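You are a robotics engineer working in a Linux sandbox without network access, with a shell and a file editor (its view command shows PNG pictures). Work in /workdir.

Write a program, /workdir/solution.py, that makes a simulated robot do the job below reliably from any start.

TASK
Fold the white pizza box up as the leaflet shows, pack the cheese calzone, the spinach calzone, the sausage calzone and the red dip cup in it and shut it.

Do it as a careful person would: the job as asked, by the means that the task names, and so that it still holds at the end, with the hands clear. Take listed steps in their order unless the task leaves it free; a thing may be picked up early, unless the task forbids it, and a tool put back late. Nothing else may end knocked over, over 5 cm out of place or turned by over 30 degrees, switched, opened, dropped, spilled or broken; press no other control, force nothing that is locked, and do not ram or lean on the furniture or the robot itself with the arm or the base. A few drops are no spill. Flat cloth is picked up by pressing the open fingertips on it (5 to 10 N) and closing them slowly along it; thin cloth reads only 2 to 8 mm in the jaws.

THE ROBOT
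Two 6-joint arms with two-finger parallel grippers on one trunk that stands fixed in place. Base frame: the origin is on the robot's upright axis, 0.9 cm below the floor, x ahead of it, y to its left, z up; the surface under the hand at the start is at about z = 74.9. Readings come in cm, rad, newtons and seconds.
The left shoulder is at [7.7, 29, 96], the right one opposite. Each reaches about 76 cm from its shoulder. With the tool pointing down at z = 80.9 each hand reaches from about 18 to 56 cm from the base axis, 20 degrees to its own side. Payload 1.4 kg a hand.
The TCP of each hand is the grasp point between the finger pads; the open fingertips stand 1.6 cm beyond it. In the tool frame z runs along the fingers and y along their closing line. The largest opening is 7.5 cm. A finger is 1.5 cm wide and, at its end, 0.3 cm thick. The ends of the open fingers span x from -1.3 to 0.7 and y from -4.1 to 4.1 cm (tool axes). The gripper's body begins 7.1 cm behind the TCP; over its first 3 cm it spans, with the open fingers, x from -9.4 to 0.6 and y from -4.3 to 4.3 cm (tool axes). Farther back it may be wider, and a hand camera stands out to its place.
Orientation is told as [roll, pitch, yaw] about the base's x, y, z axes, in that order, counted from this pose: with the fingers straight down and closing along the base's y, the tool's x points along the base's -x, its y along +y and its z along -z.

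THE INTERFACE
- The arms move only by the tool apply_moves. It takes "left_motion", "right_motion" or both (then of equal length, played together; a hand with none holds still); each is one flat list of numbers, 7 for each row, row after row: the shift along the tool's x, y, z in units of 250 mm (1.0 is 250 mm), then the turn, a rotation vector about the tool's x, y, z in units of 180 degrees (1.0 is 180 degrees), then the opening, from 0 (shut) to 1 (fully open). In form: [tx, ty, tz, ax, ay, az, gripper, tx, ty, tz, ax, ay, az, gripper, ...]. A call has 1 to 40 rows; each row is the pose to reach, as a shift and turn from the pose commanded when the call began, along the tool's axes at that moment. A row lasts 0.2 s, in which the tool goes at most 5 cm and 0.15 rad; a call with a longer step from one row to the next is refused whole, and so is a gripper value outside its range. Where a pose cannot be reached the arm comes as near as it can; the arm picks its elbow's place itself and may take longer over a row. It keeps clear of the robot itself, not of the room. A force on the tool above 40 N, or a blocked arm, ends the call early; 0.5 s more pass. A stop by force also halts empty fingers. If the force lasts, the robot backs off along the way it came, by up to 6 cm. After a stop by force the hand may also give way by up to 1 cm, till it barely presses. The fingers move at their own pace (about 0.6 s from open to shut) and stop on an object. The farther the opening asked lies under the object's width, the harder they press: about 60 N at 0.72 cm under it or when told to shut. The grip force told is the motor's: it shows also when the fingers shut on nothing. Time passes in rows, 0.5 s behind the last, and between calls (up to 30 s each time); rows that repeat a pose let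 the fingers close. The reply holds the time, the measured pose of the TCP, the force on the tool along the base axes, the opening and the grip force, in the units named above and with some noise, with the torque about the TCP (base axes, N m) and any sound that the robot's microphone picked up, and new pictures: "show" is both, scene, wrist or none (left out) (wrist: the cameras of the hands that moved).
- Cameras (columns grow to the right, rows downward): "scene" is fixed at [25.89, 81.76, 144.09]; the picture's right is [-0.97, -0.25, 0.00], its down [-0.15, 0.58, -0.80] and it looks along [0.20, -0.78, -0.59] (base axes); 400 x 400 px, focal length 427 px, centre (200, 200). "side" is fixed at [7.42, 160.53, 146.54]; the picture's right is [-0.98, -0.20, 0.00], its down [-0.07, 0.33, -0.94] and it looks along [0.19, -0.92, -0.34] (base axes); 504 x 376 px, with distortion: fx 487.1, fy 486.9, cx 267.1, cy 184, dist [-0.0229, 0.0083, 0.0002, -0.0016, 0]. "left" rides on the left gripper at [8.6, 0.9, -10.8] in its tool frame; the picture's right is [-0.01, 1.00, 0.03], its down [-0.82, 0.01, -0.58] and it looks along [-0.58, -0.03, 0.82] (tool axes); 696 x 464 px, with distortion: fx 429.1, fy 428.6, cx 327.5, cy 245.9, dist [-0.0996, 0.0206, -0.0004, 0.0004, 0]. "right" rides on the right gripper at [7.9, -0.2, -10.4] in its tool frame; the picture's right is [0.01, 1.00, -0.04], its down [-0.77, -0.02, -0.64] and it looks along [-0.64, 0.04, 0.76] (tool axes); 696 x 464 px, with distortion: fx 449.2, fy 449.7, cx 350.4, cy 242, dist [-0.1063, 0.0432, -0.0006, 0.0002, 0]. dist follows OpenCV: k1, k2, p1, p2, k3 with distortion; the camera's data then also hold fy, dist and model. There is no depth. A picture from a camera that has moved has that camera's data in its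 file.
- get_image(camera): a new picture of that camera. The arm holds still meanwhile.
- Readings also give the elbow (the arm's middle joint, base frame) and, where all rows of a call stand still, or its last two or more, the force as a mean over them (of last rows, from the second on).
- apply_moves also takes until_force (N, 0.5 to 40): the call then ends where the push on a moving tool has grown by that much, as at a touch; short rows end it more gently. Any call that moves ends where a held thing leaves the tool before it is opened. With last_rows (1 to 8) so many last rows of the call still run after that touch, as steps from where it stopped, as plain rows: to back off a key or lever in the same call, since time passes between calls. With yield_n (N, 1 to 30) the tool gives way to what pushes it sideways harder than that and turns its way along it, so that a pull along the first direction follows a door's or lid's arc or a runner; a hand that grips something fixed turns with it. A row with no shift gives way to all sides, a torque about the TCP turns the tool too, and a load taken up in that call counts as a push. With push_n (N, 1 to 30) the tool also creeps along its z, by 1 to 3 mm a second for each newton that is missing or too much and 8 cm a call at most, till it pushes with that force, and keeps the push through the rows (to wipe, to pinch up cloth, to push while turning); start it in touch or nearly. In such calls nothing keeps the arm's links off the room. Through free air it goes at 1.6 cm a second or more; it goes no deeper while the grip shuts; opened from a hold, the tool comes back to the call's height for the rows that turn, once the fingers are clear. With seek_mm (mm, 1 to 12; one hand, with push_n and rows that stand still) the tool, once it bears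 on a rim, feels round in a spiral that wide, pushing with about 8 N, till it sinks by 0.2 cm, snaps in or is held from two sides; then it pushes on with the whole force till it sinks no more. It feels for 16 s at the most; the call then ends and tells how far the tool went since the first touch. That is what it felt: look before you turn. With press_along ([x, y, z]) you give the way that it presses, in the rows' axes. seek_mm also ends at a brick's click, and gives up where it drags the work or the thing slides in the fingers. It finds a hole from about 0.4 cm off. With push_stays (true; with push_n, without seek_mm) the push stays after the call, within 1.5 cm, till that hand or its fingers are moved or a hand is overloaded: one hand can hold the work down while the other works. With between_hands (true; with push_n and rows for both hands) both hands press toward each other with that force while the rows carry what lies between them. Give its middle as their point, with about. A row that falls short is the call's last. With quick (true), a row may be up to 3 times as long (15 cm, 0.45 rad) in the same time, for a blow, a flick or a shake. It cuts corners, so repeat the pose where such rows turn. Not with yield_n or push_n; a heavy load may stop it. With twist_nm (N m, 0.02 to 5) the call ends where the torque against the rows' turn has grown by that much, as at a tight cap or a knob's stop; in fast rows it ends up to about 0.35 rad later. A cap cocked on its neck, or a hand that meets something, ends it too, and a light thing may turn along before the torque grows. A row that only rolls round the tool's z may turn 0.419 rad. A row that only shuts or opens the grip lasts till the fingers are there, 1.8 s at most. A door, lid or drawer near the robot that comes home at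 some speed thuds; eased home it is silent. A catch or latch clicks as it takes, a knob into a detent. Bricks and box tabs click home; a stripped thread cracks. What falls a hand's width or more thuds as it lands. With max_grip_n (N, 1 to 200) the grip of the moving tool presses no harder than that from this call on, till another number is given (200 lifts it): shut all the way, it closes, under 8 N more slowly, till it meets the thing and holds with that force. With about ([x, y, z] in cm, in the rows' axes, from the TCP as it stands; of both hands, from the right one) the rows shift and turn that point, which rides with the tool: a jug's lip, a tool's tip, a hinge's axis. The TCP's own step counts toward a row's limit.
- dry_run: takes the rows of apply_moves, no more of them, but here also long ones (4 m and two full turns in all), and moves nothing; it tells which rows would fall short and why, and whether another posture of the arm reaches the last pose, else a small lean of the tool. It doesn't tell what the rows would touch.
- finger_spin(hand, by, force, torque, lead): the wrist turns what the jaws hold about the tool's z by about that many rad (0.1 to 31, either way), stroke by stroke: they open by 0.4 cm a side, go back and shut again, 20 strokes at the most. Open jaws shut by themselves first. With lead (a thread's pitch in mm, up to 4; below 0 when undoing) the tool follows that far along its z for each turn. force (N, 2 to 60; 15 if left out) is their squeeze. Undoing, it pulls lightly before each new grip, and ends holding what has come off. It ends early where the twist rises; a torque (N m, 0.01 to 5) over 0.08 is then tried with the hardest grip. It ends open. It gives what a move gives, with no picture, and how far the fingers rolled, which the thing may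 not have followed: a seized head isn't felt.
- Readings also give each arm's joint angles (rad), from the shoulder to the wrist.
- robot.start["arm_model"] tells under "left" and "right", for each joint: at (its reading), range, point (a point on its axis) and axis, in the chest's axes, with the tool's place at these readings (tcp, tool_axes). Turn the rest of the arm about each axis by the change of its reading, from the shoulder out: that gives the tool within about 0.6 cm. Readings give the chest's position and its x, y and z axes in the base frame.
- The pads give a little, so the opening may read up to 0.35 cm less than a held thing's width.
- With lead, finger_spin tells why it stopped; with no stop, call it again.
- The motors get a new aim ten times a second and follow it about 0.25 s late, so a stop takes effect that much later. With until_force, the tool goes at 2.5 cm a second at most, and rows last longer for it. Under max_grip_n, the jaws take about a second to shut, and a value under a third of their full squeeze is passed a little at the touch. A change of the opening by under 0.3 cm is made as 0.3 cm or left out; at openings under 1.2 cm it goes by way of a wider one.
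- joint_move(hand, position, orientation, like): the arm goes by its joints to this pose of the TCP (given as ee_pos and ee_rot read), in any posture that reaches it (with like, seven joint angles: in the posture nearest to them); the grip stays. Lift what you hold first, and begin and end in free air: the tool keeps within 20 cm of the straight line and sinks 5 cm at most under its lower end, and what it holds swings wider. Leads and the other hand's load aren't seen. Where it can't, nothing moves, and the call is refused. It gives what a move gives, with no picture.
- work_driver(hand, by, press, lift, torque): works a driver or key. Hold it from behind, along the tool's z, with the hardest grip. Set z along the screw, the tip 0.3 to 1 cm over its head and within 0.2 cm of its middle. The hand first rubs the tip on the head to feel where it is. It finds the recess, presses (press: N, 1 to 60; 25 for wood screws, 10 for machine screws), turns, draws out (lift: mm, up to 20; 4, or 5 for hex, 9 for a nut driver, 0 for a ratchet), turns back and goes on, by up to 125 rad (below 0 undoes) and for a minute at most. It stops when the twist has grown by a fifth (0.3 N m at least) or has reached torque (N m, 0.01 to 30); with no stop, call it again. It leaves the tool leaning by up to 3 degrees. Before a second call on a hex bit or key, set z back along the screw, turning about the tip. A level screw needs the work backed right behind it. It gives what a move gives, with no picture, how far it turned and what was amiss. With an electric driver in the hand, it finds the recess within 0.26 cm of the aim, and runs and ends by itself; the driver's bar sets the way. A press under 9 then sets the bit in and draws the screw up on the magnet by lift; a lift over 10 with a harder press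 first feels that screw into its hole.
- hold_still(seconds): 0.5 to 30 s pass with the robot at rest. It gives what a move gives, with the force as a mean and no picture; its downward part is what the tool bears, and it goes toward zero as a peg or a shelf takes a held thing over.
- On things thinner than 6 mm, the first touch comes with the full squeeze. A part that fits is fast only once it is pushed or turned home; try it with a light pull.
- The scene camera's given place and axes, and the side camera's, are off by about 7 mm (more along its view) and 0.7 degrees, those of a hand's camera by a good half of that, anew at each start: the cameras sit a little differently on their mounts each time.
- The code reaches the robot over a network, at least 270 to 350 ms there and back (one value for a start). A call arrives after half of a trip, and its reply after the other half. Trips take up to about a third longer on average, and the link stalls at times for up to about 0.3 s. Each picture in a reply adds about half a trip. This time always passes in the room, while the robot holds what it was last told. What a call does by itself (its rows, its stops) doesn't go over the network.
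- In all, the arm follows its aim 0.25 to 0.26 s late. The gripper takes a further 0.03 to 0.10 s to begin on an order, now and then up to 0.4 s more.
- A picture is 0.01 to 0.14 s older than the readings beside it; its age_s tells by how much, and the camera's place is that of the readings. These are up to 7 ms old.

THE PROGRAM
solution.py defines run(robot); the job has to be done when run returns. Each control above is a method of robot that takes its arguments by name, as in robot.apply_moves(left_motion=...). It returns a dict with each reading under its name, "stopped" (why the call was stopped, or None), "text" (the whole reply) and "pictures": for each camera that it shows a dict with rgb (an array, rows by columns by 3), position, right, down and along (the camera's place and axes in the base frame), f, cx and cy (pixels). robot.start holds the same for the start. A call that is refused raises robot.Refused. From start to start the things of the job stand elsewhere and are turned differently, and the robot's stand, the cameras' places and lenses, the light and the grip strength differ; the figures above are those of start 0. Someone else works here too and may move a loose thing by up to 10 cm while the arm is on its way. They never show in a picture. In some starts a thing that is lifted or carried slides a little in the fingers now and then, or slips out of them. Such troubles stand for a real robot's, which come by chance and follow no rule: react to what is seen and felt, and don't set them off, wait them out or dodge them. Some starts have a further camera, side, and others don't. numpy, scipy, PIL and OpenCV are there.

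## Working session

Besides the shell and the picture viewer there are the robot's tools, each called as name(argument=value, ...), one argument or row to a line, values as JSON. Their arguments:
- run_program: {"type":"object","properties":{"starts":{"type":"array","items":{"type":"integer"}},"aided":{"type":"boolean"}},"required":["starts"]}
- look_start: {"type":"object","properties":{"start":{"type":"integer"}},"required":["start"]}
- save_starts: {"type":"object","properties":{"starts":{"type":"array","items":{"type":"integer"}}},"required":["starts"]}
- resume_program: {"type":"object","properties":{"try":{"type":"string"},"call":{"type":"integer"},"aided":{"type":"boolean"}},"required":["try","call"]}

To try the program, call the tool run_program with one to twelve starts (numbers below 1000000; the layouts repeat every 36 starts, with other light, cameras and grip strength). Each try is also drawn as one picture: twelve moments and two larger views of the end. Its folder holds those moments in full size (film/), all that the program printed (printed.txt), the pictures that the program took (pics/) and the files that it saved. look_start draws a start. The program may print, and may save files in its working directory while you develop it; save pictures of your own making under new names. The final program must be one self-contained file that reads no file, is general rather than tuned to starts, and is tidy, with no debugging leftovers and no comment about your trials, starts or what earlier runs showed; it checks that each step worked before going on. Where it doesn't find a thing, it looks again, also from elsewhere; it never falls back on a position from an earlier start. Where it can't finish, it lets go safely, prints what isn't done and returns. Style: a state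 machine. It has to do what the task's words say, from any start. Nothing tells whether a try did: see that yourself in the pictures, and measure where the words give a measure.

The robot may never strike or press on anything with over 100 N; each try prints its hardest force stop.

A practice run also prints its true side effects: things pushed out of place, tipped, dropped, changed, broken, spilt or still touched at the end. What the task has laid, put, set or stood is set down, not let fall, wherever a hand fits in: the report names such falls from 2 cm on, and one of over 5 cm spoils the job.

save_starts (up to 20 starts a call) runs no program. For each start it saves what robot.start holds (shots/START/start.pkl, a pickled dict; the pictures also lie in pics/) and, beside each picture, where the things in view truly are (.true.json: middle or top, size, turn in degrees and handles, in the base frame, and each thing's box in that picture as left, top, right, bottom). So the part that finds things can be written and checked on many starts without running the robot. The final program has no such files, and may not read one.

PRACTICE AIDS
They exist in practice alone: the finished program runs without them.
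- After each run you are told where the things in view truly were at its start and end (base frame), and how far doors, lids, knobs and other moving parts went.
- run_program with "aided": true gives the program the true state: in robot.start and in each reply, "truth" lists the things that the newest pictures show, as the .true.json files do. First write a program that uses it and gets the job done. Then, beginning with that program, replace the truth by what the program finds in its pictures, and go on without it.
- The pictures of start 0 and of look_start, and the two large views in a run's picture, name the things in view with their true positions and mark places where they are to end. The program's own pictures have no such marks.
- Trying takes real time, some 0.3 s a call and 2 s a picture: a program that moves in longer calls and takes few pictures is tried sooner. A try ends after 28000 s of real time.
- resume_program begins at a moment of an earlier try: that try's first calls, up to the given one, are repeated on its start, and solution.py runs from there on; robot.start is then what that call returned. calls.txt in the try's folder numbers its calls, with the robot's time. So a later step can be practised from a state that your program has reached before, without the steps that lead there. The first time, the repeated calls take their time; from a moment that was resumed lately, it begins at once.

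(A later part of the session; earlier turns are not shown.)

```bash
cd /workdir && cat dev/plan.py dev/folds.py
```

```text
Choice = collections.namedtuple("Choice", "score arm key poses spheres blockers")
Plan = collections.namedtuple("Plan", "score work help")
NO_PLAN = Plan(-9.0, None, None)
# Orientations of the hand, by (tilt, direction of the tilt, turn about the fingers).
STANCES = {(t, a, s): rot(rz(a * DEG) @ Y * t * DEG) @ rz(s * DEG) @ DOWN
           for t in (0, 15, 30, 42) for a in range(0, 360, 45 if t else 360) for s in range(0, 360, 45)}


def upright(fore, flip):
    """Tool orientation in a crease's frame: closing across the crease, leaning along it."""
    return aim((0, 0, 0), (0, np.tan(fore * DEG), -1), (0, flip, 0))[:3, :3]


def corner(R, y=0.0):
    """The lower corner of a fingertip, in the tool frame."""
    return np.array([0.6 if R[2, 0] < 0 else -0.6, y, 1.55])


def placed(R, place, y=0.0):
    return frame(R, place - R @ corner(R, y))


def leaning(fore, flip, roll, place, finger=0.0):
    """Pose, in a crease's frame, with the fingertip that stands so far outward at a place; and that fingertip."""
    U = upright(fore, flip)
    R, y = bent(roll)[:3, :3] @ U, np.sign(U[0, 1]) * finger
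    return placed(R, np.asarray(place, float), y), corner(R, y)


class Ways:
    """The ways in which a hand can do something: for each key a cost and the poses passed, at these openings."""

    def __init__(self, keys, cost, poses, widths, touching=(), margin=1.0):
        self.keys = list(keys)
        self.cost = np.array([cost(*key) for key in self.keys], float)
        self.poses = np.array([poses(*key) for key in self.keys])
        self.widths, self.touching, self.margin = np.array(widths, float), touching, margin
        self.marks = []

    def resting(self, point, cost):
        """Adds a cost that depends on how far inside the table's edges a point of each way lies."""
        self.marks.append((np.array([point(*key) for key in self.keys]), cost))
        return self

    def rank(self, cell, arm, B, tried=()):
        """The choices that this arm has with the box at B, the best first. What was tried before counts less."""
        cost = self.cost + sum(more(cell.inland(apply(B, points))) for points, more in self.marks)
        for name, key in tried:
            cost = cost + 0.25 * (name == arm.name) * np.mean(np.array(self.keys) == np.array(key), 1) ** 2
        P = B @ self.poses
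        Q = arm.chain.ik(P)[0]
        room = arm.chain.ik(arm.err.roughly_read(P, Q))[1].min(1)
        smooth = np.abs(np.diff(Q, axis=1)).max((1, 2), initial=0) < 2
        ease = np.minimum(room / 0.35, 1)
        fit = np.nonzero(smooth & (room > 0.06) & (ease - cost > -0.4))[0]
        if not len(fit):
            return []
        S = arm_spheres(arm.chain, Q[fit], self.widths)
        bulk, S = S[:, :, BULK], S.reshape(len(fit), -1, 4)
        blocks = Blocks(cell.fixed() + [b for n, b in box_blocks(B, cell.ang).items()
                                        if n not in self.touching and b[0][2, 2] < 0.999])
        free = np.minimum((blocks.gap(bulk) - self.margin) / 2, (lowest(bulk) - cell.table - 0.6) / 1.2).min(1)
        low = S[..., 2] - S[..., 3] < cell.table + 4
        hit = np.zeros((len(fit), len(cell.food)), bool)
        for k, food in enumerate(cell.food):
            hit[np.nonzero(low)[0][gap_between(S[low][:, None], food.spheres(cell.table)) < self.margin], k] = True
        score = np.minimum(ease[fit], free) - cost[fit] - 0.25 * hit.sum(1)
        return [Choice(score[k], arm, self.keys[fit[k]], self.poses[fit[k]], bulk[k],
                       list(itertools.compress(cell.food, hit[k]))) for k in np.argsort(-score) if free[k] > 0]

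    def best(self, cell, *arms):
        choices = [choice for arm in arms for choice in self.rank(cell, arm, cell.B)[:1]]
        return max(choices, key=lambda choice: choice.score, default=None)


@functools.cache
def holds(*ys):
    """The ways to hold the blank down with shut fingers."""
    return Ways([(x, y, *stance) for x in (-6, 0, 6) for y in ys for stance in STANCES],
                lambda x, y, tilt, *_: 0.004 * tilt,
                lambda x, y, *stance: [placed(STANCES[stance], np.array([x, y, z])) for z in (CARD / 2, 6)],
                0).resting(lambda x, y, *_: (x, y, 0), lambda inland: 9 * (inland < 2))


class Step:
    """A piece of work on the box, by one hand (ways) and perhaps with the help of the other (helps)."""

    ways = helps = None
    STATION = (40.5, 15, 177)

    def __init__(self, cell, name):
        self.cell, self.name, self.C = cell, name, crease(name, cell.ang)
        self.tried = cell.tried[type(self).__name__, name]

    @property
    def H(self):
        """The frame of the crease, in the base frame."""
        return self.cell.B @ self.C

    def mismatch(self, key, places):
        """The cost of the helping hand being at these places while the other works in this way."""
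        return 0.0

    def plan(self, B, least=-1.0):
        """The best plan with the box at B, if its score is over the least."""
        best = NO_PLAN
        for arm in self.cell.arms.values():
            works = [w for w in self.ways.rank(self.cell, arm, B, self.tried)[:60] if w.score > max(least, best.score)]
            if works and not self.helps:
                best = Plan(works[0].score, works[0], None)
            helps = self.helps.rank(self.cell, arm.other, B) if works and self.helps else []
            if not helps:
                continue
            scores = np.array([h.score for h in helps])
            places, spheres = np.array([h.poses[0, :3, 3] for h in helps]), np.array([h.spheres[0, 22::2] for h in helps])
            for work in works:
                both = np.minimum(scores, work.score) - self.mismatch(work.key, places)
                fit = np.nonzero(both > max(least, best.score + 0.02))[0]
                if len(fit):
                    gap = gap_between(spheres[fit], work.spheres[:, 22::2].reshape(-1, 4))
                    both = np.where(gap > 2.5, np.minimum(both[fit], (gap - 2.5) / 3), -9)
                    k = (both + 0.001 * np.minimum(gap, 20)).argmax()
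                    best = max(best, Plan(both[k], work, helps[fit[k]]), key=lambda plan: plan.score)
        return best

    def perform(self, plan):
        arm = plan.work.arm
        self.tried.append((arm.name, plan.work.key))
        if plan.help:
            self.cell.park(arm)
            self.hold(plan.help)
        else:
            self.cell.park(arm.other)
        self.work(arm, plan.work.key, plan)

    def hold(self, choice):
        """The helping hand presses the blank down."""
        arm = choice.arm
        self.approach(arm, choice.poses[1], 0)
        T = self.cell.B @ choice.poses[0]
        arm.line([above(T, 1), T, above(T, -0.4)], step=1.2)
        arm.bear(-19 * Z)
        self.cell.box.loosen(0.3, 0.5)

    def approach(self, arm, pose, width):
        """Goes to a pose over the box and checks there that it has not moved."""
        arm.go(self.cell.B @ pose, width, show="wrist")
        self.cell.confirm_box()

    def review(self, shots=None):
        """Finds out how far the work has got."""
        self.cell.measure(self.name, 0, 115, shots)


def gripping(cell, wall, fore, flip, u):
    """Pose (box frame) of the hand that holds a raised wall from above."""
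    place = (-0.34, u, 3.1) if wall == "front" else (0, u, 2.5)
    return crease(wall, cell.ang) @ leaning(fore, flip, 0, place)[0]


def handles(cell):
    return [n for n in ("side+", "side-") if cell.ang[n] > 55] + ["front"] * bool(cell.ang["rim"] > 75)


class Move(Step):
    """Slides the box toward a place by one of its raised walls."""

    def __init__(self, cell, wall, target):
        super().__init__(cell, wall)
        self.target, way = target, inv(cell.B) @ target

        def poses(fore, flip, u, share):
            return [above(between(np.eye(4), way, t * share), z) @ gripping(cell, wall, fore, flip, u)
                    for t, z in ((0, 6), (0, 0), (0.5, 0), (1, 0), (1, 6))]

        self.ways = Ways(itertools.product(range(-40, 41, 10), (1, -1), (0, -3, 3), (1, 0.5)),
                         lambda fore, flip, u, share: 0.005 * abs(fore) + 0.02 * abs(u) + 1.2 * (1 - share),
                         poses, 4.5, PANELS)

    def work(self, arm, key, plan):
        cell, (hover, grip) = self.cell, plan.work.poses[:2]
        self.approach(arm, hover, 5)
        arm.line(cell.B @ grip, step=1)
        arm.settle(0.4)
        arm.jaws(0, 6, max_grip_n=35)
        if arm.width < 0.08:
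            raise Fault("the wall is not between the fingers")
        start, end = cell.B, between(cell.B, self.target, key[3])
        arm.line([above(between(start, end, t), 0.7) @ grip for t in np.linspace(0, 1, 6)] + [end @ grip], 1, 0.04)
        for food in cell.food:
            if in_box(cell, food):
                food.put(end @ inv(start) @ food.pose(0))
        cell.box.B = end
        cell.box.loosen(1.5, 4)
        arm.jaws(4, max_grip_n=200)
        arm.rise(7, show="both")
        cell.confirm_box()

    def review(self, shots=None):
        """No crease is worked on."""


def in_box(cell, food):
    return np.abs(apply(inv(cell.B), np.r_[food.place, 0])[:2]).max() < 10


def outline_spheres(angles):
    """Small spheres along the edges of all panels, in the box frame."""
    rims = {n: np.r_[rim_points(PANELS[n][3], 2.5)[0], PANELS[n][3]] for n in PANELS}
    P = np.vstack([apply(T, np.c_[rims[n], np.zeros(len(rims[n]))]) for n, T in unfold(angles).items()])
    return np.c_[P, np.full(len(P), 0.1)]


def stations(cell, ideal):
    """Poses at which the box could be worked on, as (cost, pose, food in the way), the cheapest first."""
    s = -np.sign(cell.B[0, 0])
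    x, y, yaw = ideal[0], s * ideal[1], 90 + s * (ideal[2] - 90)

    def price(B):
        return 0.012 * np.hypot(B[0, 3] - x, B[1, 3] - y) + 0.006 * abs(wrap(yaw_of(B) - yaw * DEG)) / DEG

    yield price(cell.B), cell.B, []
    if not handles(cell):
        return
    outline, weight = outline_spheres(cell.ang), (0, 8.5, 0)
    fixed, loose = Blocks(cell.fixed()), [f for f in cell.food if not in_box(cell, f)]
    grid = [level(x + 2.5 * i, y + 3 * j, yaw + 8 * k, cell.B[2, 3])
            for i, j, k in itertools.product(range(-4, 7), range(-5, 6), range(-5, 6))
            if max(abs(i), abs(j), abs(k)) < 2 or (i + j + k) % 2 == 0]
    for B in sorted(grid, key=price):
        if cell.inland(apply(B, [weight, (0, 0, 0)])).min() < 6:
            continue
        swept = moved(np.array([between(cell.B, B, t) for t in np.linspace(0, 1, 9)]), outline)
        gaps = [fixed.gap(swept) - 1] + [gap_between(swept, f.spheres(cell.table)) for f in loose]
        close = [(gap[1:] < min(1.5, gap[0] - 0.2)).any() for gap in gaps]
        if not close[0]:
            yield price(B) + 0.15, B, list(itertools.compress(loose, close[1:]))


def best_station(cell, step, plan):
    """Where to do a step that has this plan where the box is, and what food is in the way there."""
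    best, budget = (-np.inf, None, None), 60
    for cost, B, blockers in stations(cell, step.STATION):
        if 0.6 - cost < best[0] or budget == 0:
            break
        cost += 0.12 * len(blockers)
        if 0.6 - cost > best[0]:
            there = plan if B is cell.B else step.plan(B, max(best[0] + cost, -1))
            budget -= best[0] > -np.inf
            if there.work and min(there.score, 0.6) - cost > best[0]:
                best = (min(there.score, 0.6) - cost, B, blockers + there.work.blockers)
    if best[1] is None:
        raise Fault(f"the {step.name} is out of reach")
    return best[1:]
def middle(name):
    """Where the middle of a panel's free edge lies along its crease."""
    outline = PANELS[name][3]
    y = apply(inv(crease(name)), np.c_[outline, np.zeros(len(outline))])[:, 1]
    return (y.min() + y.max()) / 2 + (1.5 * np.sign(y.sum()) if "wing" in name else 0)


def touch_down(arm, T, spot):
    """Lowers a fingertip until it rests lightly on what lies under it at the pose T."""
    arm.line(above(T, -0.6), step=0.8)
    arm.bear(-4 * Z, spot, 2)
    arm.accept()


class Pinch(Step):
    """Lifts a flat panel: one finger holds its parent down by the crease, the other takes the edge, the hand rolls."""

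    LEAN = 3.3
    # The roll, and by how much the opening exceeds the panel's depth meanwhile.
    ROLL = ([(0, 0.61), (0, 0.61), (2, 0.61), (4, 0.61), (5, 0.3), (6, 0.3), (8, 0.3)]
            + [(a, -0.02) for a in (10, 12.5, 15, 17, 20, 23)] + [(a, -0.34) for a in (26, 29, 32, 36, 39, 42, 46)])

    def __init__(self, cell, name):
        super().__init__(cell, name)
        self.depth, self.middle = depth_of(name) - CARD * (name == "inner"), middle(name)
        self.inside = 7.15 - self.depth
        places = (0, -2.5, 2.5) if name == "inner" else (0, -3, 3, -6, 6) if "side" in name else (0, -4, 4)

        def poses(*key):
            return ([self.pose(key, 7.5, -self.inside, -self.LEAN, z)[0] for z in (7, CARD / 2)]
                    + [self.pose(key, self.depth, 0, roll)[0] for roll in (key[3] / 2, key[3])])

        def mark(x):
            return lambda fore, flip, u, roll: apply(self.C, (x, u + self.middle, 0))

        self.ways = Ways(itertools.product(range(-40, 41, 10), (1, -1), places, (46, 36)),
                         lambda fore, flip, u, roll: 0.005 * abs(fore) + 0.015 * abs(u) + 0.025 * (46 - roll),
                         poses, (7.5, 7.5, 6, 6), family(name))
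        self.ways.resting(mark(-1.2), lambda inland: 9 * (inland < 1))
        self.ways.resting(mark(self.depth), lambda inland: 0.35 * (np.abs(inland) < 1.6))

    def pose(self, key, width, x, roll, z=CARD / 2):
        T, spot = leaning(key[0], key[1], roll, (x, key[2] + self.middle, z), -width / 2 - 0.1)
        return self.C @ T, spot

    def work(self, arm, key, plan):
        cell, opening = self.cell, self.depth + 0.93
        self.approach(arm, plan.work.poses[0], 7.5)
        T, spot = self.pose(key, 7.5, -self.inside, -self.LEAN)
        T, out = cell.B @ T, self.H[:3, 0]
        arm.line(above(T, 2))
        arm.settle(0.2)
        arm.line([above(T, 1), T, above(T, -0.25)], step=0.8)
        arm.bear(-5 * Z, spot * (1, -0.1, 1), 2)
        inward = max(0, 1.15 - (7.5 - opening) / 2)
        arm.send([shift(*-out * inward * t) @ arm.cmd for t in np.linspace(0, 1, 6)],
                 np.linspace(7.5, opening, 7)[1:], loose=True)
        for down in (3, 1):
            short = apply(inv(self.H) @ arm.pose(), TIP)[0] + arm.width / 2 - self.depth + 0.45
            if short > 0.2:
                arm.nudge(-short * out, 0.25, push=-3 * out - down * Z, loose=True)
        push = -(18 if len(self.tried) % 3 == 2 else 19.5) * Z
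        arm.bear(push, spot * (1, 0.5, 1))
        spot, start = self.pose(key, arm.width, 0, 0)[1], arm.pose()
        rows = [row for row in self.ROLL if row[0] <= key[3]]
        arm.through([hinge(apply(start, spot), -self.H[:3, 1], roll * DEG) @ start for roll, _ in rows], push,
                    [spot] * len(rows), [self.depth + more for _, more in rows])
        arm.accept()
        arm.line([above(arm.pose(), 1.2)] * 2, width=7.5, loose=True)
        arm.line([above(arm.pose(), 3), cell.B @ plan.work.poses[0]], show="wrist")
        cell.box.loosen(0.5, 1)
        self.review()

    def review(self, shots=None):
        if self.name == "inner":
            self.cell.box.doubt["rim"] = 4
        self.cell.measure(self.name, 0, 35, shots)


class Fold(Step):
    """A step in which a finger pushes a panel round its crease."""

    def swing(self, arm, start, end, pose, push, lead=20, steer=False):
        """Follows pose(angle) = (pose, fingertip, opening), each stretch from where the hand has truly got to."""
        B, H, grid = self.cell.B, self.H, np.arange(start, end + 8)
        track = np.array([apply(inv(self.C) @ T, spot) * (1, 0, 1) for T, spot, _ in map(pose, grid)])
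        angle, extra, bias = start, 0.0, np.zeros(3)
        for _ in range(30):
            to = min(angle + lead, end + 4)
            poses, spots, widths = zip(*map(pose, np.linspace(angle, to, 4)[1:]))
            arm.through([shift(*H[:3, :3] @ bias) @ B @ T for T in poses],
                        push(angle + 5) + extra * (H @ bent(angle))[:3, 2], spots, widths, hold=0)
            tip = spots[-1] * (1, arm.width / max(widths[-1], 0.1), 1)
            off = track - apply(inv(H) @ arm.pose(), tip) * (1, 0, 1)
            k = np.linalg.norm(off, axis=1).argmin()
            angle, bias = grid[k], steer * np.clip(0.9 * bias + 0.5 * off[k], -0.8, 0.8)
            extra = max(0, extra + np.clip((to - angle - 6) / 8, -1, 1.5))
            if angle >= end - 5 or extra >= 7:
                break
        return angle

    def across(self, angle):
        """The direction in which a panel at this angle moves on."""
        return (self.H @ bent(angle))[:3, 2]

    def let_go(self, helper):
        helper.rise(7)
        self.cell.box.loosen(0.2, 0.5)


class Sweep(Fold):
    """Bends a lifted panel so far over, with the outer finger of the open hand, that it springs back to upright."""

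    def __init__(self, cell, name, top):
        super().__init__(cell, name)
        self.top, self.start, self.depth, self.middle = top, cell.ang[name], depth_of(name), middle(name)
        rolls = [(-20, -20), (-10, -10), (-3, -5)] + [(-3, 15), (-10, 0)] * (top < 155)

        def poses(*key):
            return [above(self.pose(key, angle, out)[0], z) for angle, out, z in
                    ((self.start, 1.2, 6), (self.start, 1.2, 0), (90, 0, 0), (top, 0, 0), (80, 3.5, 6))]

        self.ways = Ways([(*key, *roll) for key in itertools.product(range(-40, 41, 10), (1, -1), (0, -3, 3, -6, 6))
                          for roll in rolls],
                         lambda fore, flip, u, roll, _: 0.005 * abs(fore) + 0.02 * abs(u) + 0.1 * (roll > -5),
                         poses, 7.5, family(name))
        self.helps = holds(18, 22, 26, 30, 34) if PANELS[name][0] == "lid" else holds(-8, -4, 0, 4, 8)

    def mismatch(self, key, places):
        return 0.04 * np.abs(apply(inv(self.C), places)[:, 1] - self.middle - key[2])

    def pose(self, key, angle, out=0.0, under=1.7):
        """The finger bears on the panel's edge with its pad or, when the panel leans away, on its face with its tip."""
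        roll = np.interp(angle, (30, 100), key[3:])
        if angle < 90 + roll:
            p = apply(bent(angle), (self.depth, 0, -CARD / 2))
            p = p - bent(roll)[:3, 2] * min(under, p[2])
        else:
            p = apply(bent(angle), (self.depth - under, 0, -CARD / 2 - 0.15 * np.sin((angle - 90 - roll) * DEG)))
        T, spot = leaning(key[0], key[1], roll, p + (out, key[2] + self.middle, 0), 3.75)
        return self.C @ T, spot, 7.5

    def work(self, arm, key, plan):
        cell = self.cell
        self.approach(arm, plan.work.poses[0], 7.5)
        start, out = cell.ang[self.name], self.H[:3, 0]
        height = self.depth * np.sin(start * DEG)
        under = height if height < 2.6 else 1.9
        T, spot, _ = self.pose(key, start, 1.2, under)
        T = cell.B @ T
        on_table = height < 2.6 and cell.inland(apply(T, spot)) > 1
        if not on_table:
            under = min(1.9, height - 0.45)
            T = cell.B @ self.pose(key, start, 1.2, under)[0]

        def pose(angle):
            return self.pose(key, angle, 0, np.interp(angle, (90, 125), (under, 1.9)))

        arm.line(above(T, under + 2))
        arm.settle(0.5)
        if on_table:
            touch_down(arm, T, spot)
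        else:
            arm.line(T, step=0.8)
            arm.settle(0.2)
        arm.line(cell.B @ pose(start)[0], 0.4, push=-5 * out - on_table * Z, spot=spot)
        self.swing(arm, start, self.top, pose,
                   lambda a: self.across(a) * (1 + 0.02 * a) - out * np.interp(a, (20, 70), (4, 0)))
        arm.accept()
        arm.line([shift(*1.5 * out + 4 * Z) @ arm.pose(), cell.B @ plan.work.poses[-1]], 1, show="wrist", loose=True)
        cell.box.loosen(0.5, 1)
        self.review()
        self.let_go(arm.other)


def overhang(R, way):
    """How far the shut fingers stand out in this level direction beyond their tip."""
    S = moved(frame(R), finger_spheres(0))
    up, ahead = S[:, 2] - S[:, 2].min(), S[:, :3] @ way + S[:, 3]
    return ahead[up < 4].max() - ahead[up < 0.4].max()


def touching(T, block, away):
    """The tool pose, moved away until its shut fingers just touch the block."""
    s = np.arange(-0.5, 7, 0.05)
    hit = np.nonzero(Blocks([block]).gap(moved(T, finger_spheres(0)) + s[:, None, None] * np.r_[away, 0]) < 0)[0]
    return shift(*away * (s[hit[-1]] if len(hit) else 0)) @ T


class Ear(Fold):
    """Bends an ear of a raised side in with the shut fingers."""

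    def __init__(self, cell, name, top):
        super().__init__(cell, name)
        self.top, self.start, self.angles, self.side = top, cell.ang[name], dict(cell.ang), PANELS[name][0]
        self.depth, self.middle = depth_of(name), middle(name)
        face = {a: (self.C @ bent(a))[:3, 2] for a in (self.start, 0, 50, 100, top)}
        self.tips = [apply(self.C @ bent(a), (self.depth - 1.7, self.middle, -out)) + z * Z for a, out, z in
                     ((self.start, 2.5, 5), (self.start, 2.5, -1), (45, 0.5, -1), (90, 0.5, 0), (top, 0.5, 0), (70, 0.5, 5))]

        def cost(*key):
            R = STANCES[key]
            return 0.004 * key[0] + 0.2 * overhang(R, face[top]) + 0.03 * sum(overhang(R, face[a]) for a in (0, 50, 100))

        def poses(*key):
            back = face[self.start] * overhang(STANCES[key], face[self.start])
            return [placed(STANCES[key], tip - back * (k < 2)) for k, tip in enumerate(self.tips)]

        self.ways = Ways([key for key, R in STANCES.items() if overhang(R, face[top]) < 1.5 and overhang(R, face[0]) < 2.2],
                         cost, poses, 0, family(self.side))
        self.helps = holds(-8, 0, 8, 18, 26)

    def mismatch(self, key, places):
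        return 9 * (np.linalg.norm(places[:, :2] - self.tips[4][:2], axis=1) < 7)

    def pose(self, key, angle, out=0.0):
        P = self.C @ bent(angle)
        tip = apply(P, (self.depth - np.interp(angle, (40, 100), (1.3, 1.9)), self.middle, 0))
        T = touching(placed(STANCES[key], tip - np.interp(angle, (40, 100), (1.5, 0.5)) * Z),
                     box_blocks(np.eye(4), {**self.angles, self.name: angle})[self.name], -P[:3, 2])
        return shift(*-P[:3, 2] * out) @ T, TIP, 0

    def work(self, arm, key, plan):
        cell, first = self.cell, self.pose(key, self.start, 1.3)[0]
        self.approach(arm, shift(*5 * self.C[:3, 1] * np.sign(self.C[2, 1])) @ first, 0)
        arm.line(cell.B @ first, step=1)
        arm.settle(0.2)
        self.swing(arm, self.start - 10, self.top, lambda a: self.pose(key, a),
                   lambda a: self.across(a) * 0.007 * max(a, 0), 28)
        back = [cell.B @ self.pose(key, a)[0] for a in np.linspace(self.top, 0.55 * self.top - 15, 7)]
        arm.accept()
        arm.line(back)
        arm.rise(6, show="wrist")
        cell.box.loosen(0.3, 1)
        self.review()
        self.let_go(arm.other)

    def review(self, shots=None):
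        self.cell.box.doubt[self.side] = 4
        super().review(shots)


class Roll(Fold):
    """Raises the front wall, rolls the inner wall over the front ears and presses its tabs home."""

    HEEL = np.array([-9.0, 0, -7.1])
    LATCHED = {"front": 89.5, "rim": 86.0, "inner": 94.0}

    def __init__(self, cell):
        super().__init__(cell, "front")
        start = min(self.slope(), 50)

        def poses(*key):
            return ([above(self.carried(key, a, out)[0], z) for a, out, z in ((start, 1.5, 5), (start, 1.5, 0), (100, 0, 0))]
                    + [self.rolled(key, a)[0] for a in (155, 268)] + [self.heeled(key, 31)])

        self.ways = Ways([(fore * s, s, u * s) for fore in range(-30, 11, 10) for s in (1, -1) for u in (3.5, 5)],
                         lambda fore, flip, u: 0.005 * abs(fore) + 0.02 * abs(u), poses, (0, 0, 0, 4, 2, 2), PANELS)
        self.ways.resting(lambda fore, flip, u: apply(self.C, (12.5, u, 0)), lambda inland: 9 * (inland < 1.5))
        self.helps = holds(4, 8, 18)

    def mismatch(self, key, places):
        return 0.04 * np.abs(places[:, 0])

    def slope(self):
        return sum(self.cell.ang[name] for name in self.LATCHED)

    def straddled(self, key, slope, front, reach, lean, gap=None, out=0.0):
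        """One finger is this far along the inner wall; the other is shut on it, or backs the front wall at a gap."""
        rim = np.interp(slope, (20, 70, 215, 270), (0, 10, 25, 80))
        P = bent(front) @ shift(5.31, 0, 0) @ bent(rim) @ shift(0.68, 0, 0) @ bent(slope - front - rim)
        p = apply(P, (reach, 0, -0.3))
        if slope < 95 - lean:
            edge, along = apply(P, (5.27, 0, -0.3)), bent(95 - lean)[:3, 0]
            p = edge - along * min(5.27 - reach, edge[2] / along[2])
        width = 0 if gap is None else np.clip((5.31 * np.cos(front * DEG) + gap - p[0]) / np.cos(lean * DEG), 1.3, 7.5)
        T, spot = leaning(key[0], key[1], -lean, p + (out, key[2], 0), -width / 2 - 0.1)
        return self.C @ T, spot, width

    def carried(self, key, a, out=0.0):
        return self.straddled(key, a, np.interp(a, (50, 90, 158), (0, 14, 80)), 3.3, np.interp(a, (90, 175), (35, 22)),
                              np.interp(a, (110, 150), (0, 1.5)) if a > 110 else None, out)

    def rolled(self, key, a):
        return self.straddled(key, a, np.interp(a, (160, 200, 260), (85, 82, 86)),
                              np.interp(a, (155, 200, 235, 260), (2.9, 3.1, 3.3, 3.2)),
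                              np.interp(a, (160, 200, 240), (35, 15, 0)), 0.1)

    def heeled(self, key, tilt):
        return self.C @ leaning(tilt * key[1], key[1], 0, (-0.34, key[2], 2.6))[0]

    def work(self, arm, key, plan):
        self.approach(arm, plan.work.poses[0], 0)
        if self.slope() < 38:
            self.crease_inner(arm, key)
        self.raise_wall(arm, key)
        self.cell.clicks = 0
        self.roll_over(arm, key)
        self.press_home(arm)
        arm.jaws(5, loose=True, max_grip_n=200)
        arm.rise(8, show="wrist")
        self.cell.box.loosen(0.7, 1.5)
        self.review(self.cell.fresh + [self.cell.snap(arm.other.name)])
        self.let_go(arm.other)

    def crease_inner(self, arm, key):
        """Bends the inner wall up by itself, so that the front wall rises with it afterwards."""
        cell, start, out = self.cell, self.slope(), self.H[:3, 0]
        T, spot, _ = self.carried(key, start, 1.5)
        T = cell.B @ above(T, -apply(T, spot)[2])
        arm.line(above(T, 2))
        arm.settle(0.5)
        touch_down(arm, T, spot)
        high = lowest(moved(arm.pose(), finger_spheres(arm.width))) + 0.12 - cell.table
        arm.offset = arm.offset @ shift(0, 0, 0.6 * np.clip(high, -0.7, 0.7))
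        arm.nudge(-1.7 * out, 0.4, push=-5 * out - Z, spot=spot)
        self.swing(arm, start, 88, lambda a: self.straddled(key, a, 0, 4.1, np.interp(a, (22, 50), (35, 5))),
                   lambda a: self.across(a) * 1.5 * (a > 70) - out * np.interp(a, (20, 70), (4, 0)))
        arm.accept()
        arm.line([shift(*1.5 * out + Z) @ arm.pose(), cell.B @ above(self.carried(key, 45, 3)[0], 5)], show="wrist")
        cell.measure("inner", 0, 70)
        if self.slope() < 28:
            raise Fault("the inner wall has not come up")

    def raise_wall(self, arm, key):
        B, start = self.cell.B, min(self.slope(), 55)
        arm.line(B @ self.carried(key, start, 2.6)[0])
        arm.settle(0.3)
        arm.line(B @ self.carried(key, start)[0])

        def push(a):
            return np.interp(a, (160, 170), (1.5, 5)) * self.across(np.interp(a, (78, 155, 170), (40, 105, 180)))

        if self.swing(arm, start, 180, lambda a: self.carried(key, a), push, steer=True) < 160:
            raise Fault("the front wall has not come up")

    def roll_over(self, arm, key):
        """Draws the outer finger up to the front wall, then rolls the inner wall down between the jaws."""
        B = self.cell.B
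        for rows, force in (([(186, 85, 3.0, 20, gap) for gap in np.linspace(1.7, 0.1, 5)], 4),
                            ([(a, 85, 2.9, lean, 0.1) for a, lean in ((178, 24), (170, 28), (162, 32), (155, 35))], 0)):
            poses, spots, widths = zip(*(self.straddled(key, *row) for row in rows))
            arm.through([B @ T for T in poses], -force * Z, spots, widths)
        self.swing(arm, 160, 258, lambda a: self.rolled(key, a), lambda a: -Z * np.interp(a, (215, 250), (7, 3)), steer=True)
        arm.accept()
        arm.line([B @ self.heeled(key, key[0] * key[1])] * 3, width=1.25, loose=True)
        arm.line([B @ self.heeled(key, t) for t in np.linspace(key[0] * key[1], 29, 8)], turn=0.07, loose=True)

    def press_home(self, arm):
        """Holds the double wall between the jaws and rubs its top down with the heel of the hand."""
        along = self.H[:3, 1]
        arm.jaws(0, 6, loose=True, max_grip_n=6)
        arm.bear(-24 * Z, self.HEEL)
        for k, way in enumerate((2, -2, -2, 2, 2, -2)):
            if k == 4 and self.cell.clicks >= 2:
                break
            arm.nudge(way * along, 0.3, push=5 * way * along - 24 * Z, spot=self.HEEL, loose=True)
        arm.bear((0, 0, 0))

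    def review(self, shots=None):
        cell = self.cell
        guesses = [dict(zip(self.LATCHED, g)) for g in ((0, 0, 20), (0, 5, 45), (15, 10, 60), (30, 10, 70), (45, 10, 70),
                                                        (45, 25, 85), (60, 25, 85), (80, 30, 90))]
        if cell.choose([self.LATCHED] + guesses * (cell.clicks < 2), shots) is self.LATCHED:
            held = {**self.LATCHED, "side+": 89.0, "side-": 89.0, "front ear+": 90.0, "front ear-": 90.0}
            cell.ang.update(held)
            cell.box.doubt.update(dict.fromkeys(held, 0.0))
```

```bash
cd /workdir && cat dev/cell.py dev/job.py dev/dev.py
```

```text
class Cell:
    """The robot and what it knows of the things before it."""

    def __init__(self, robot):
        self.robot = robot
        self.arms = {name: Arm(self, name) for name in SIDE}
        self.box = Belief({"scene": Errors(), **{name: arm.err for name, arm in self.arms.items()}})
        self.food, self.edges, self.clicks = [], [], 0
        self.tried = collections.defaultdict(list)
        # Until the leaflet has been seen, the hands keep out of all the room where it may stand.
        self.leaflet = (np.eye(4), (50, -50, 0), (100, 50, 101))
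        self.take(robot.start)
        self.mounts = {shot.camera: shot.mount for shot in self.fresh}

    @property
    def B(self):
        return self.box.B

    @property
    def ang(self):
        return self.box.angles

    @property
    def table(self):
        return self.B[2, 3] - CARD / 2

    def call(self, control, **arguments):
        return self.take(getattr(self.robot, control)(**arguments))

    def take(self, reply):
        for arm in self.arms.values():
            arm.update(reply)
        self.clicks += str(reply.get("heard")).count("click")
        self.fresh = [self.shot(p, c) for c, p in (reply.get("pictures") or {}).items() if c in self.box.errors]
        return reply

    def shot(self, picture, camera):
        shot = Shot(picture, camera, self.arms[camera].read if camera in SIDE else None)
        self.box.place(shot)
        for name, arm in self.arms.items():
            shot.hide(arm.spheres(), 0.4 if name == camera else 1.0)
        shot.hide_block(*TRUNK[0])
        return shot

    def snap(self, camera):
        self.call("get_image", camera=camera)
        return self.fresh[0]

    def study(self, shots=None):
        """Learns from the pictures that agree with the box as it is known; tells whether none disagreed."""
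        return min(self.box.study(shot)[1] for shot in shots or self.fresh) >= 0

    def weigh(self, T, shots):
        """The evidence of these pictures for the box lying about at T, and the sum of their verdicts."""
        trial = copy.deepcopy(self.box)
        trial.B = T
        trial.loosen(2, 3)
        return np.sum([trial.study(copy.copy(shot)) for shot in shots], 0)

    def find_box(self, shots, span, turn):
        """Searches one picture after the other for the box, till most of them agree on a place."""
        trials = [(*self.weigh(self.B, shots), self.B, shots)]
        for k, shot in enumerate(shots):
            if k and max(trials, key=lambda t: t[0])[1] > 0.6 * len(shots):
                break
            self.box.place(shot)
            order = shots[k:] + shots[:k]
            trials += [(*self.weigh(T, order), T, order) for T in search_box(shot, self.B, self.ang, span, turn)]
        evidence, _, T, order = max(trials, key=lambda t: t[0])
        if evidence < 50:
            raise Fault("the box is not in sight")
        self.box.B = T
        self.box.loosen(2, 3)
        self.study(order)

    def confirm_box(self):
        """Makes sure by the fresh pictures that the box still lies where the work was planned."""
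        before, shots = self.B, self.fresh
        if not self.study():
            shots = [self.snap("scene")] + [s for s in shots if s.camera in SIDE]
            others = [T for T in search_box(shots[0], before, self.ang, 12.5, 30) if apart(T, before)[0] > 2]
            if any(self.weigh(T, shots)[0] > self.weigh(before, shots)[0] for T in others):
                raise Fault("the box has moved")
            self.box.loosen(1.5, 3)
            self.study(shots)
        if apart(before, self.B)[0] > 3.5:
            raise Fault("the box has moved")

    def choose(self, guesses, shots=None):
        """Takes that guess at some crease angles which the hands' pictures bear out best, and refines it."""
        shots = [s for s in shots or self.fresh if s.camera in SIDE]
        self.box.doubt.update(dict.fromkeys(guesses[0], 5.0))

        def evidence(guess):
            return sum(fit["evidence"] for fit in (self.box.fit(s, {**self.ang, **guess}) for s in shots) if fit)

        best = max(guesses, key=evidence)
        self.ang.update(best)
        self.study(shots)
        return best

    def measure(self, name, low, high, shots=None):
        """Finds the angle of a crease between these bounds."""
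        self.choose([{name: a} for a in np.linspace(low, high, int((high - low) / 7) + 2)], shots)
        return self.ang[name]

    def map(self, shot):
        raised = [b for b in box_blocks(self.B, self.ang).values() if b[0][2, 2] < 0.95]
        self.box.place(shot)
        return Map(shot, self.table, raised + [self.leaflet])

    def watch(self, shots=None):
        """Keeps track of the food by these pictures."""
        for view in map(self.map, shots or self.fresh):
            self.food = [f for f in self.food if not view.lacks(f)]
            for new in view.food():
                old = min((f for f in self.food if f.kind == new.kind), key=new.off, default=None)
                if not old or old.off(new) > 2.5 + max(old.doubt, new.doubt):
                    self.food += [new] * bool(self.inland(np.r_[new.place, 0]) > 0)
                    continue
                old.score += new.score
                if new.doubt < old.doubt or old.off(new) > 1 + 2.5 * new.doubt:
                    old.place, old.yaw, old.doubt = new.place, new.yaw, new.doubt
        self.food.sort(key=lambda f: -f.score)
        self.food = [f for kind, n in WANTED.items() for f in [g for g in self.food if g.kind == kind][:n]]

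    def food_missing(self):
        return len(self.food) < sum(WANTED.values())

    def inland(self, P):
        """How far points lie inside the table's edges."""
        return np.min([apply(inv(T), P)[..., 0] for T in self.edges], 0)

    def fixed(self):
        return TRUNK + [self.leaflet]

    def gauge(self, arm, width):
        """A function that tells how far the arm, at given joint angles, stays from everything."""
        food = [(f.pose(self.table), (-4, -2.5, 0), (4, 2.5, 2.5)) for f in self.food]
        blocks = Blocks(self.fixed() + food + list(box_blocks(self.B, self.ang).values()))
        other = arm.other.spheres()[BULK]

        def gap(q):
            S = arm_spheres(arm.chain, q, width)
            own = np.linalg.norm(S[..., -17:-16, :3] - S[..., -15:-3, :3], axis=-1) - S[..., -15:-3, 3] - 2
            laden = np.concatenate([S, moved(arm.chain.fk(q), arm.burden)], -2)
            return np.min([blocks.gap(laden), lowest(laden) - self.table,
                           gap_between(S[..., BULK, :], other) - 0.5, own.min(-1)], 0)

        return gap

    def park(self, *arms):
        for arm in arms:
            s = SIDE[arm.name]
            T = pose_of([27, 44 * s, 97], [0, -0.15, 0.5 * s])
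            if apart(arm.pose(), T)[0] > 3:
                arm.go(T, 7.5)
def view(cell, arm, point, distance, unlike=()):
    """A picture of a point from about this far, from as steeply above as the arm can; unlike those from other poses."""
    mount = cell.mounts[arm.name]
    sight = unit(mount[:3, :3] @ (0, -0.22, 1))

    def cost(*stance):
        R = STANCES[stance]
        return 0.6 * np.arccos(-R[2] @ sight) + sum(max(0, np.sum(R * T[:3, :3]) - 1) / 4 for T in unlike)

    def poses(*stance):
        R = STANCES[stance]
        return [inv(cell.B) @ frame(R, point - R @ (mount[:3, 3] + distance * sight))]

    choice = Ways(STANCES, cost, poses, 7.5, margin=2).best(cell, arm)
    if choice:
        arm.go(cell.B @ choice.poses[0], 7.5, show="wrist")
    return cell.fresh if choice else []


def overview(cell, point, distance, count=1):
    """Pictures of a point by both hands in turn."""
    shots = []
    for arm in cell.arms.values():
        cell.park(arm.other)
        for _ in range(count):
            shots += view(cell, arm, point, distance, [s.read for s in shots if s.camera == arm.name])
    return shots


def look_round(cell, aside=0.0):
    """Pictures of all of the table that the hands can reach."""
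    shots = []
    for arm in cell.arms.values():
        cell.park(arm.other)
        for x, y, distance in ((32, 12, 45), (66, 4, 55), (58, 42, 48), (36, 52, 45)):
            shots += view(cell, arm, np.array([x + aside / 2, (y + aside) * SIDE[arm.name], cell.table]), distance)
        cell.park(arm)
    return shots + [cell.snap("scene")]


def calibrate(cell, arm, shots):
    """Learns the errors of an arm, its camera and its fingers from views of the blank with the hand turned all ways."""
    shots = [s for s in shots if s.camera == arm.name]
    cell.park(arm.other)
    for k, (height, turns) in enumerate(((15, (0, 180)), (11, (90, 270)), (12, (45, 135, 225, 315)),
                                         (5, (0, 180)), (5, (90, 270)))):
        choice = Ways(itertools.product((0, 15), turns, (-8, 12, 20) if k < 3 else (0, 5)),
                      lambda tilt, turn, y: 0.01 * tilt + 0.01 * abs(y - 3),
                      lambda tilt, turn, y: [placed(rot(Y * -tilt * DEG) @ rz(turn * DEG) @ DOWN, np.array([0, y, height]))],
                      7.5).best(cell, arm)
        if choice:
            arm.go(cell.B @ choice.poses[0], 7.5, show="wrist")
            shots += cell.fresh
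            cell.confirm_box()
        offset = tool_offset(shots) if k >= 2 else None
        if offset is not None:
            arm.offset = offset
            return


def release(cell, arm):
    """Sets down or lets go what the hand holds and lifts it clear."""
    if len(arm.burden) and arm.width > 3:
        arm.nudge(-Z * (lowest(moved(arm.pose(), arm.burden)) - cell.table - CARD), 0.8, loose=True)
    arm.burden = arm.burden[:0]
    arm.bear((0, 0, 0), rows=1)
    arm.jaws(min(7.5, arm.width + 1.5 * (arm.width > 0.08)), max_grip_n=200, loose=True)
    height = lowest(arm.spheres()) - cell.table
    if height < 9:
        arm.rise(10 - height)


class State(enum.Enum):
    SURVEY = "find the box"
    SIDES = "fold the sides up"
    EARS = "fold the ears in"
    FRONT = "roll the front wall over the ears"
    FLAPS = "fold the lid's wings and flap"
    PACK = "pack the food"
    SHUT = "shut the lid"
    CHECK = "check the shut box"
    FIND_FOOD = "look for the food"
    RECOVER = "let go and look again"
    GIVE_UP = "give up"
    DONE = "done"


class Job:
    """The state machine. A visit to a state does one piece of what the measured box still lacks."""

    STAGES = list(State)[:8]
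    VISITS = {State.SURVEY: 4, State.SIDES: 28, State.EARS: 28, State.FRONT: 10, State.FLAPS: 32, State.PACK: 28,
              State.SHUT: 16, State.CHECK: 5, State.FIND_FOOD: 12, State.RECOVER: 40, State.GIVE_UP: 1}
    # How far each panel is bent so that it springs back to about upright, and the least angle that will do.
    BENDS = {"side": (147, 62), "front ear": (138, 60), "back ear": (165, 80), "wing": (170, 75), "flap": (153, 62)}

    def __init__(self, robot):
        self.cell = Cell(robot)
        self.first = self.cell.fresh
        self.state = self.stage = State.SURVEY
        self.visits = collections.Counter()
        self.step, self.trouble = None, "it did not work in several tries"

    def run(self):
        while self.state is not State.DONE:
            self.state = self.visit(self.state)

    def visit(self, state):
        self.visits[state] += 1
        if state in self.STAGES:
            self.stage, self.step = state, None
        if self.visits[state] > self.VISITS[state]:
            return State.GIVE_UP
        try:
            return getattr(self, state.name.lower())()
        except (Fault, self.cell.robot.Refused) as fault:
            self.trouble = str(fault)
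            return State.RECOVER

    def survey(self):
        cell = self.cell
        shots = look_round(cell, 4 * (self.visits[State.SURVEY] - 1))
        middle = sorted(shots[:-1], key=lambda s: abs(s.on_level(s.size / 2, cell.table)[0, 1]))[:4]
        cell.find_box(shots[-1:] + middle + self.first, 26, 180)
        blank = [(T, low - 0.8, high + 0.8) for T, low, high in box_blocks(cell.B, cell.ang).values()]
        shots, self.first = self.first + shots, []
        for arm in (None, *cell.arms.values()):
            if arm:
                calibrate(cell, arm, shots)
            for shot in shots:
                cell.box.place(shot)
            *cell.edges, foot = find_edges([Map(shot, cell.table, blank) for shot in shots], cell.B[:2, 3])
            cell.leaflet = (above(foot, cell.table), (0, -22, 0), (20, 22, 27))
        cell.watch(shots)
        return State.SIDES

    def find_food(self):
        self.cell.watch(look_round(self.cell, (0, 7, -7)[self.visits[State.FIND_FOOD] % 3]))
        return self.stage

    def lacking(self, *kinds):
        """The next step for each panel of these kinds that does not stand yet."""
        cell, steps = self.cell, []
        for name in PANELS:
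            kind = name.rstrip("+-")
            if kind in kinds and cell.ang[name] < self.BENDS[kind][1]:
                if "ear" in kind:
                    steps.append(Ear(cell, name, self.BENDS[kind][0]))
                else:
                    steps.append(Sweep(cell, name, self.BENDS[kind][0]) if cell.ang[name] > 8 else Pinch(cell, name))
        return steps

    def advance(self, steps):
        """Does the easiest of the steps, or the next thing that brings the box to a place where it can be done."""
        cell = self.cell
        if cell.food_missing():
            return State.FIND_FOOD
        step, plan = max(((step, step.plan(cell.B)) for step in steps), key=lambda pair: pair[1].score)
        station, blockers = best_station(cell, step, plan)
        if blockers:
            return self.carry([Carry(cell, blockers[0], aside_targets(cell, blockers[0], station))])
        if station is not cell.B:
            moves = [Move(cell, wall, station) for wall in handles(cell)]
            step, plan = max(((move, move.plan(cell.B)) for move in moves), key=lambda pair: pair[1].score)
            if not plan.work:
                raise Fault("the box cannot be moved")
        self.step = step
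        step.perform(plan)
        return self.stage

    def carry(self, carries):
        self.step = max(carries, key=lambda carry: carry.score)
        if not self.step.choice:
            raise Fault(f"a {self.step.food.kind} is out of reach")
        self.step.perform()
        return self.stage

    def sides(self):
        steps = self.lacking("side")
        return self.advance(steps) if steps else State.EARS

    def ears(self):
        # The inner wall's edge is lifted first: afterwards the ears would be in the hand's way.
        flat = self.cell.ang["inner"] + self.cell.ang["rim"] < 8
        steps = [Pinch(self.cell, "inner")] if flat else self.lacking("front ear", "back ear")
        return self.advance(steps) if steps else State.FRONT

    def front(self):
        return State.FLAPS if "front" in handles(self.cell) else self.advance([Roll(self.cell)])

    def flaps(self):
        steps = self.lacking("wing") or self.lacking("flap")
        return self.advance(steps) if steps else State.PACK

    def pack(self):
        cell = self.cell
        if cell.food_missing():
            return State.FIND_FOOD
        loose = [food for food in cell.food if not packed(cell, food)]
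        if not loose:
            return State.SHUT
        carries = [Carry(cell, food, slot_targets(cell, food)) for food in loose]
        if max(carry.score for carry in carries) < 0.3:
            on_lid = [f for f in loose if np.linalg.norm(f.place - apply(cell.B, (0, 23, 0))[:2]) < 8]
            carries += [Carry(cell, food, [(cost + 0.3, T) for cost, T in lid_targets()]) for food in loose if not on_lid]
        return self.carry(carries)

    def shut(self):
        cell = self.cell
        if cell.ang["lid"] > 84:
            return State.CHECK
        return self.advance([ShutLid(cell) if lid_slope(cell) > 10 else LiftLid(cell)])

    def check(self):
        cell = self.cell
        cell.box.loosen(1, 2)
        ShutLid(cell).review(overview(cell, apply(cell.B, (0, -8, 5)), 36))
        cell.park(*cell.arms.values())
        return State.DONE if cell.ang["lid"] > 84 else State.SHUT

    def recover(self):
        cell = self.cell
        for arm in cell.arms.values():
            release(cell, arm)
        if self.stage is not State.SURVEY:
            shots = overview(cell, apply(cell.B, (0, 5, 0)), 44)
            cell.park(*cell.arms.values())
            shots.insert(0, cell.snap("scene"))
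            cell.find_box(shots, 15, 45)
            if self.step:
                self.step.review(shots)
            if self.stage not in (State.SHUT, State.CHECK):
                cell.watch(shots)
        return self.stage

    def give_up(self):
        for arm in self.cell.arms.values():
            try:
                release(self.cell, arm)
                self.cell.park(arm)
            except (Fault, self.cell.robot.Refused) as fault:
                print(f"The {arm.name} hand could not be drawn clear: {fault}")
        left = ", ".join(stage.value for stage in self.STAGES[self.STAGES.index(self.stage):])
        print(f"Not done: {left}. Last trouble: {self.trouble}.")
        return State.DONE


def run(robot):
    Job(robot).run()
# ---- development only ----
import pickle as _pk, time as _time, sys as _sys, base64 as _b64, zlib as _zl
TRUE = {'right side': 'side+', 'left side': 'side-', 'front wall': 'front', 'wall top': 'rim', 'inner wall': 'inner', 'back wall': 'back', 'lid': 'lid', 'lid flap': 'flap',
        'right lid wing': 'wing+', 'left lid wing': 'wing-', 'right front ear': 'front ear+', 'left front ear': 'front ear-', 'right back ear': 'back ear+', 'left back ear': 'back ear-'}
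MOCK = False; ECHO = False; STOP = globals().get('STOP'); BLOB = globals().get('BLOB'); MAXFAULT = globals().get('MAXFAULT', 6)
def short(n): return n.replace('front ear', 'fe').replace('back ear', 'be').replace('side', 's').replace('wing', 'w')
def fmt(k): return ','.join(f'{v:g}' for v in k)


class Logged:
    def __init__(s, robot):
        s._r = robot; s.start = robot.start; s.Refused = robot.Refused; s.log = []; s.n = 0; s.lines = []; s.tru = dict.fromkeys(PANELS, 0.0); s.food = {}; s.b = None; s.peak = {}
        s._add('start', {}, robot.start)
    def _add(s, name, kw, o):
        d = {k: v for k, v in o.items() if k not in ('pictures',)}; d['pictures'] = {}
        for c, p in (o.get('pictures') or {}).items():
            if not MOCK: p = dict(p); p['png'] = cv2.imencode('.png', p.pop('rgb')[:, :, ::-1])[1]; d['pictures'][c] = p
        f = _sys._getframe(2); names = []
        while f and f.f_code.co_name != 'visit': names.append(f.f_code.co_name); f = f.f_back
        s.log.append(dict(n=s.n, call=name, kw=kw, out=d, tag='<'.join(n for n in names if n not in ('call', 'send', 'advance', 'perform', 'g', 'wrapped'))[:60]))
        T = {t['name']: t for t in o.get('truth', [])}
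        for k, v in TRUE.items():
            if 'white pizza box ' + k in T: s.tru[v] = T['white pizza box ' + k]['now']; s.peak[v] = max(s.peak.get(v, 0), s.tru[v])
        s.food.update({n: t for n, t in T.items() if 'calzone' in n or 'dip cup' in n}); s.b = T.get('white pizza box', s.b)
        if o.get('heard'): s.say('  heard', o['heard'])
    def say(s, *a):
        s.lines.append(f'[{s.n}] ' + ' '.join(map(str, a)))
        if ECHO: print(s.lines[-1], flush=True)
    def __getattr__(s, name):
        f = getattr(s._r, name)
        def g(**kw):
            o = f(**kw); s.n += 1; s._add(name, kw, o); return o
        return g


def patch(cls, name):
    def deco(g):
        f = getattr(cls, name)
        def wrapped(*a, **k): return g(f, *a, **k)
        setattr(cls, name, wrapped)
    return deco


def who(c): return f'{c.arm.name[0]}({fmt(c.key)})' if c else ''


@patch(Step, 'perform')
def g(f, s, plan):
    R.peak = {}; R.notes = []; n0 = R.n
    try: f(s, plan)
    finally:
        c = s.cell; names = family('front') + ['side+', 'side-', 'front ear+', 'front ear-'] if isinstance(s, Roll) else family('back') + ['back ear+', 'back ear-'] if s.name == 'back' else [s.name] + [PANELS[s.name][0]] * ('ear' in s.name or s.name == 'inner')
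        R.say(f'{n0}', type(s).__name__, short(s.name), who(plan.work), who(plan.help), f'v{plan.score:.2f}', *R.notes, f'^{R.peak.get(s.name, 0):.0f}', *[f'{short(n)}={R.tru[n]:.0f}({c.ang[n]:.0f})' for n in names],
              f'| {c.B[0, 3]:.1f} {c.B[1, 3]:.1f} {yaw_of(c.B) / DEG % 360:.0f}', *([f"e{R.b['centre'][0] - c.B[0, 3]:.1f},{R.b['centre'][1] - c.B[1, 3]:.1f},{wrap(R.b['yaw'] * DEG - yaw_of(c.B)) / DEG:.0f}"] if R.b and not MOCK else []))


@patch(Fold, 'swing')
def g(f, s, *a, **k):
    n = R.n; r = f(s, *a, **k); R.notes.append(f'sw{r:.0f}/{R.n - n}'); return r


@patch(Carry, 'pick')
def g(f, s, arm, grasp):
    r = f(s, arm, grasp); R.notes.append(f'w{arm.width} d{(r - grasp)[:3, 3].round(1)}'); return r


@patch(Carry, 'perform')
def g(f, s):
    R.notes = []; n0 = R.n; p = s.food.place
    try: f(s)
    finally:
        T = s.targets[s.choice.key[-1]][1]; t = min(R.food.values(), key=lambda t: np.linalg.norm(s.food.place - t['centre'][:2]), default=None)
        R.say(n0, 'Carry', s.food.kind, p.round(), who(s.choice), f'v{s.score:.2f} to {T[:2, 3].round(1)}{yaw_of(T) / DEG:.0f}', *R.notes, 'seen', apply(inv(s.cell.B), np.r_[s.food.place, 0])[:2].round(1), f'{s.food.doubt:.1f}',
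              *(['true', apply(inv(level(*R.b['centre'][:2], R.b['yaw'], R.b['centre'][2])), t['centre']).round(1), t['tilt']] if t and not MOCK else []))


@patch(Belief, 'study')
def g(f, s, shot):
    r = f(s, shot)
    if r[1] < 0 and s is J.cell.box: R.say('  disagrees', shot.camera, round(r[0]))
    return r


def dumps(j):
    c = j.cell; d = {k: v for k, v in c.__dict__.items() if k not in ('robot', 'arms', 'box', 'fresh', 'food', 'tried')}
    K = {k: v for k, v in c.box.__dict__.items() if k != 'errors'}; K['P'] = np.linalg.cholesky(K['P'] + 1e-9 * np.eye(len(K['P']))).astype(np.float32)
    return _zl.compress(_pk.dumps(({n: {k: v for k, v in a.__dict__.items() if k not in ('cell', 'chain', 'err')} for n, a in c.arms.items()}, {n: e.weights for n, e in c.box.errors.items()}, K, d,
                                   [f.__dict__ for f in c.food], {k: v for k, v in c.tried.items() if isinstance(k, tuple)}, j.state.name, j.stage.name, R.n)))


def loads(j, blob):
    c = j.cell; A, E, K, d, F, tried, state, stage, R.n = _pk.loads(_zl.decompress(blob)); c.__dict__.update(d); L = K['P'].astype(float); K['P'] = L @ L.T; c.box.__dict__.update(K)
    for n in A: c.arms[n].__dict__.update(A[n])
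    for n in E: c.box.errors[n].weights = E[n]
    c.food = [Food.__new__(Food) for _ in F]
    for f, v in zip(c.food, F): f.__dict__.update(v)
    c.tried.update(tried); j.state, j.stage, j.first = State[state], State[stage], []


@patch(Job, 'visit')
def g(f, j, state):
    if not MOCK: R.log[-1]['state'] = dumps(j)
    if state.name == STOP or j.visits[State.RECOVER] >= MAXFAULT: return State.DONE
    t = _time.process_time(); nxt = f(j, state); c = j.cell
    if nxt is State.RECOVER: R.say('FAULT', state.name, j.trouble[:110])
    elif state in (State.SURVEY, State.RECOVER, State.FIND_FOOD, State.CHECK):
        R.say(state.name, f'{c.B[:3, 3].round(1)} {yaw_of(c.B) / DEG % 360:.0f}', R.b and (R.b['centre'], R.b['yaw']), f'inland {c.edges and c.inland(c.B[:3, 3]).round(1)}', *[f'{x.kind[:2]}{x.place.round()}' for x in c.food],
              *([a.offset[:3, 3].round(1) for a in c.arms.values()] if state is State.SURVEY else [f'{short(n)}={R.tru[n]:.0f}({a:.0f})' for n, a in c.ang.items() if abs(a - R.tru[n]) > 8 or state is State.CHECK and n in ('lid', 'back')] * (not MOCK)))
    if _time.process_time() - t > 25: R.say('  slow', round(_time.process_time() - t))
    return nxt


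def run(robot):
    import traceback
    global R, J
    R = Logged(robot); t = _time.process_time(); J = None
    try:
        J = Job(R)
        if BLOB: loads(J, _b64.b64decode(BLOB))
        globals().get('main', Job.run)(J)
    except Exception:
        R.say('ERROR', *[l + '\n' for l in traceback.format_exc().split('\n') if l.strip(' ~^')][-9:])
    R.say('END', J and J.stage.name, 'faults', J and J.visits[State.RECOVER], 'cpu', round(_time.process_time() - t))
    if not MOCK: _pk.dump(R.log, open('log.pkl', 'wb')); open('notes.txt', 'w').write('\n'.join(R.lines) + '\n'); print(R.lines[-1])
```

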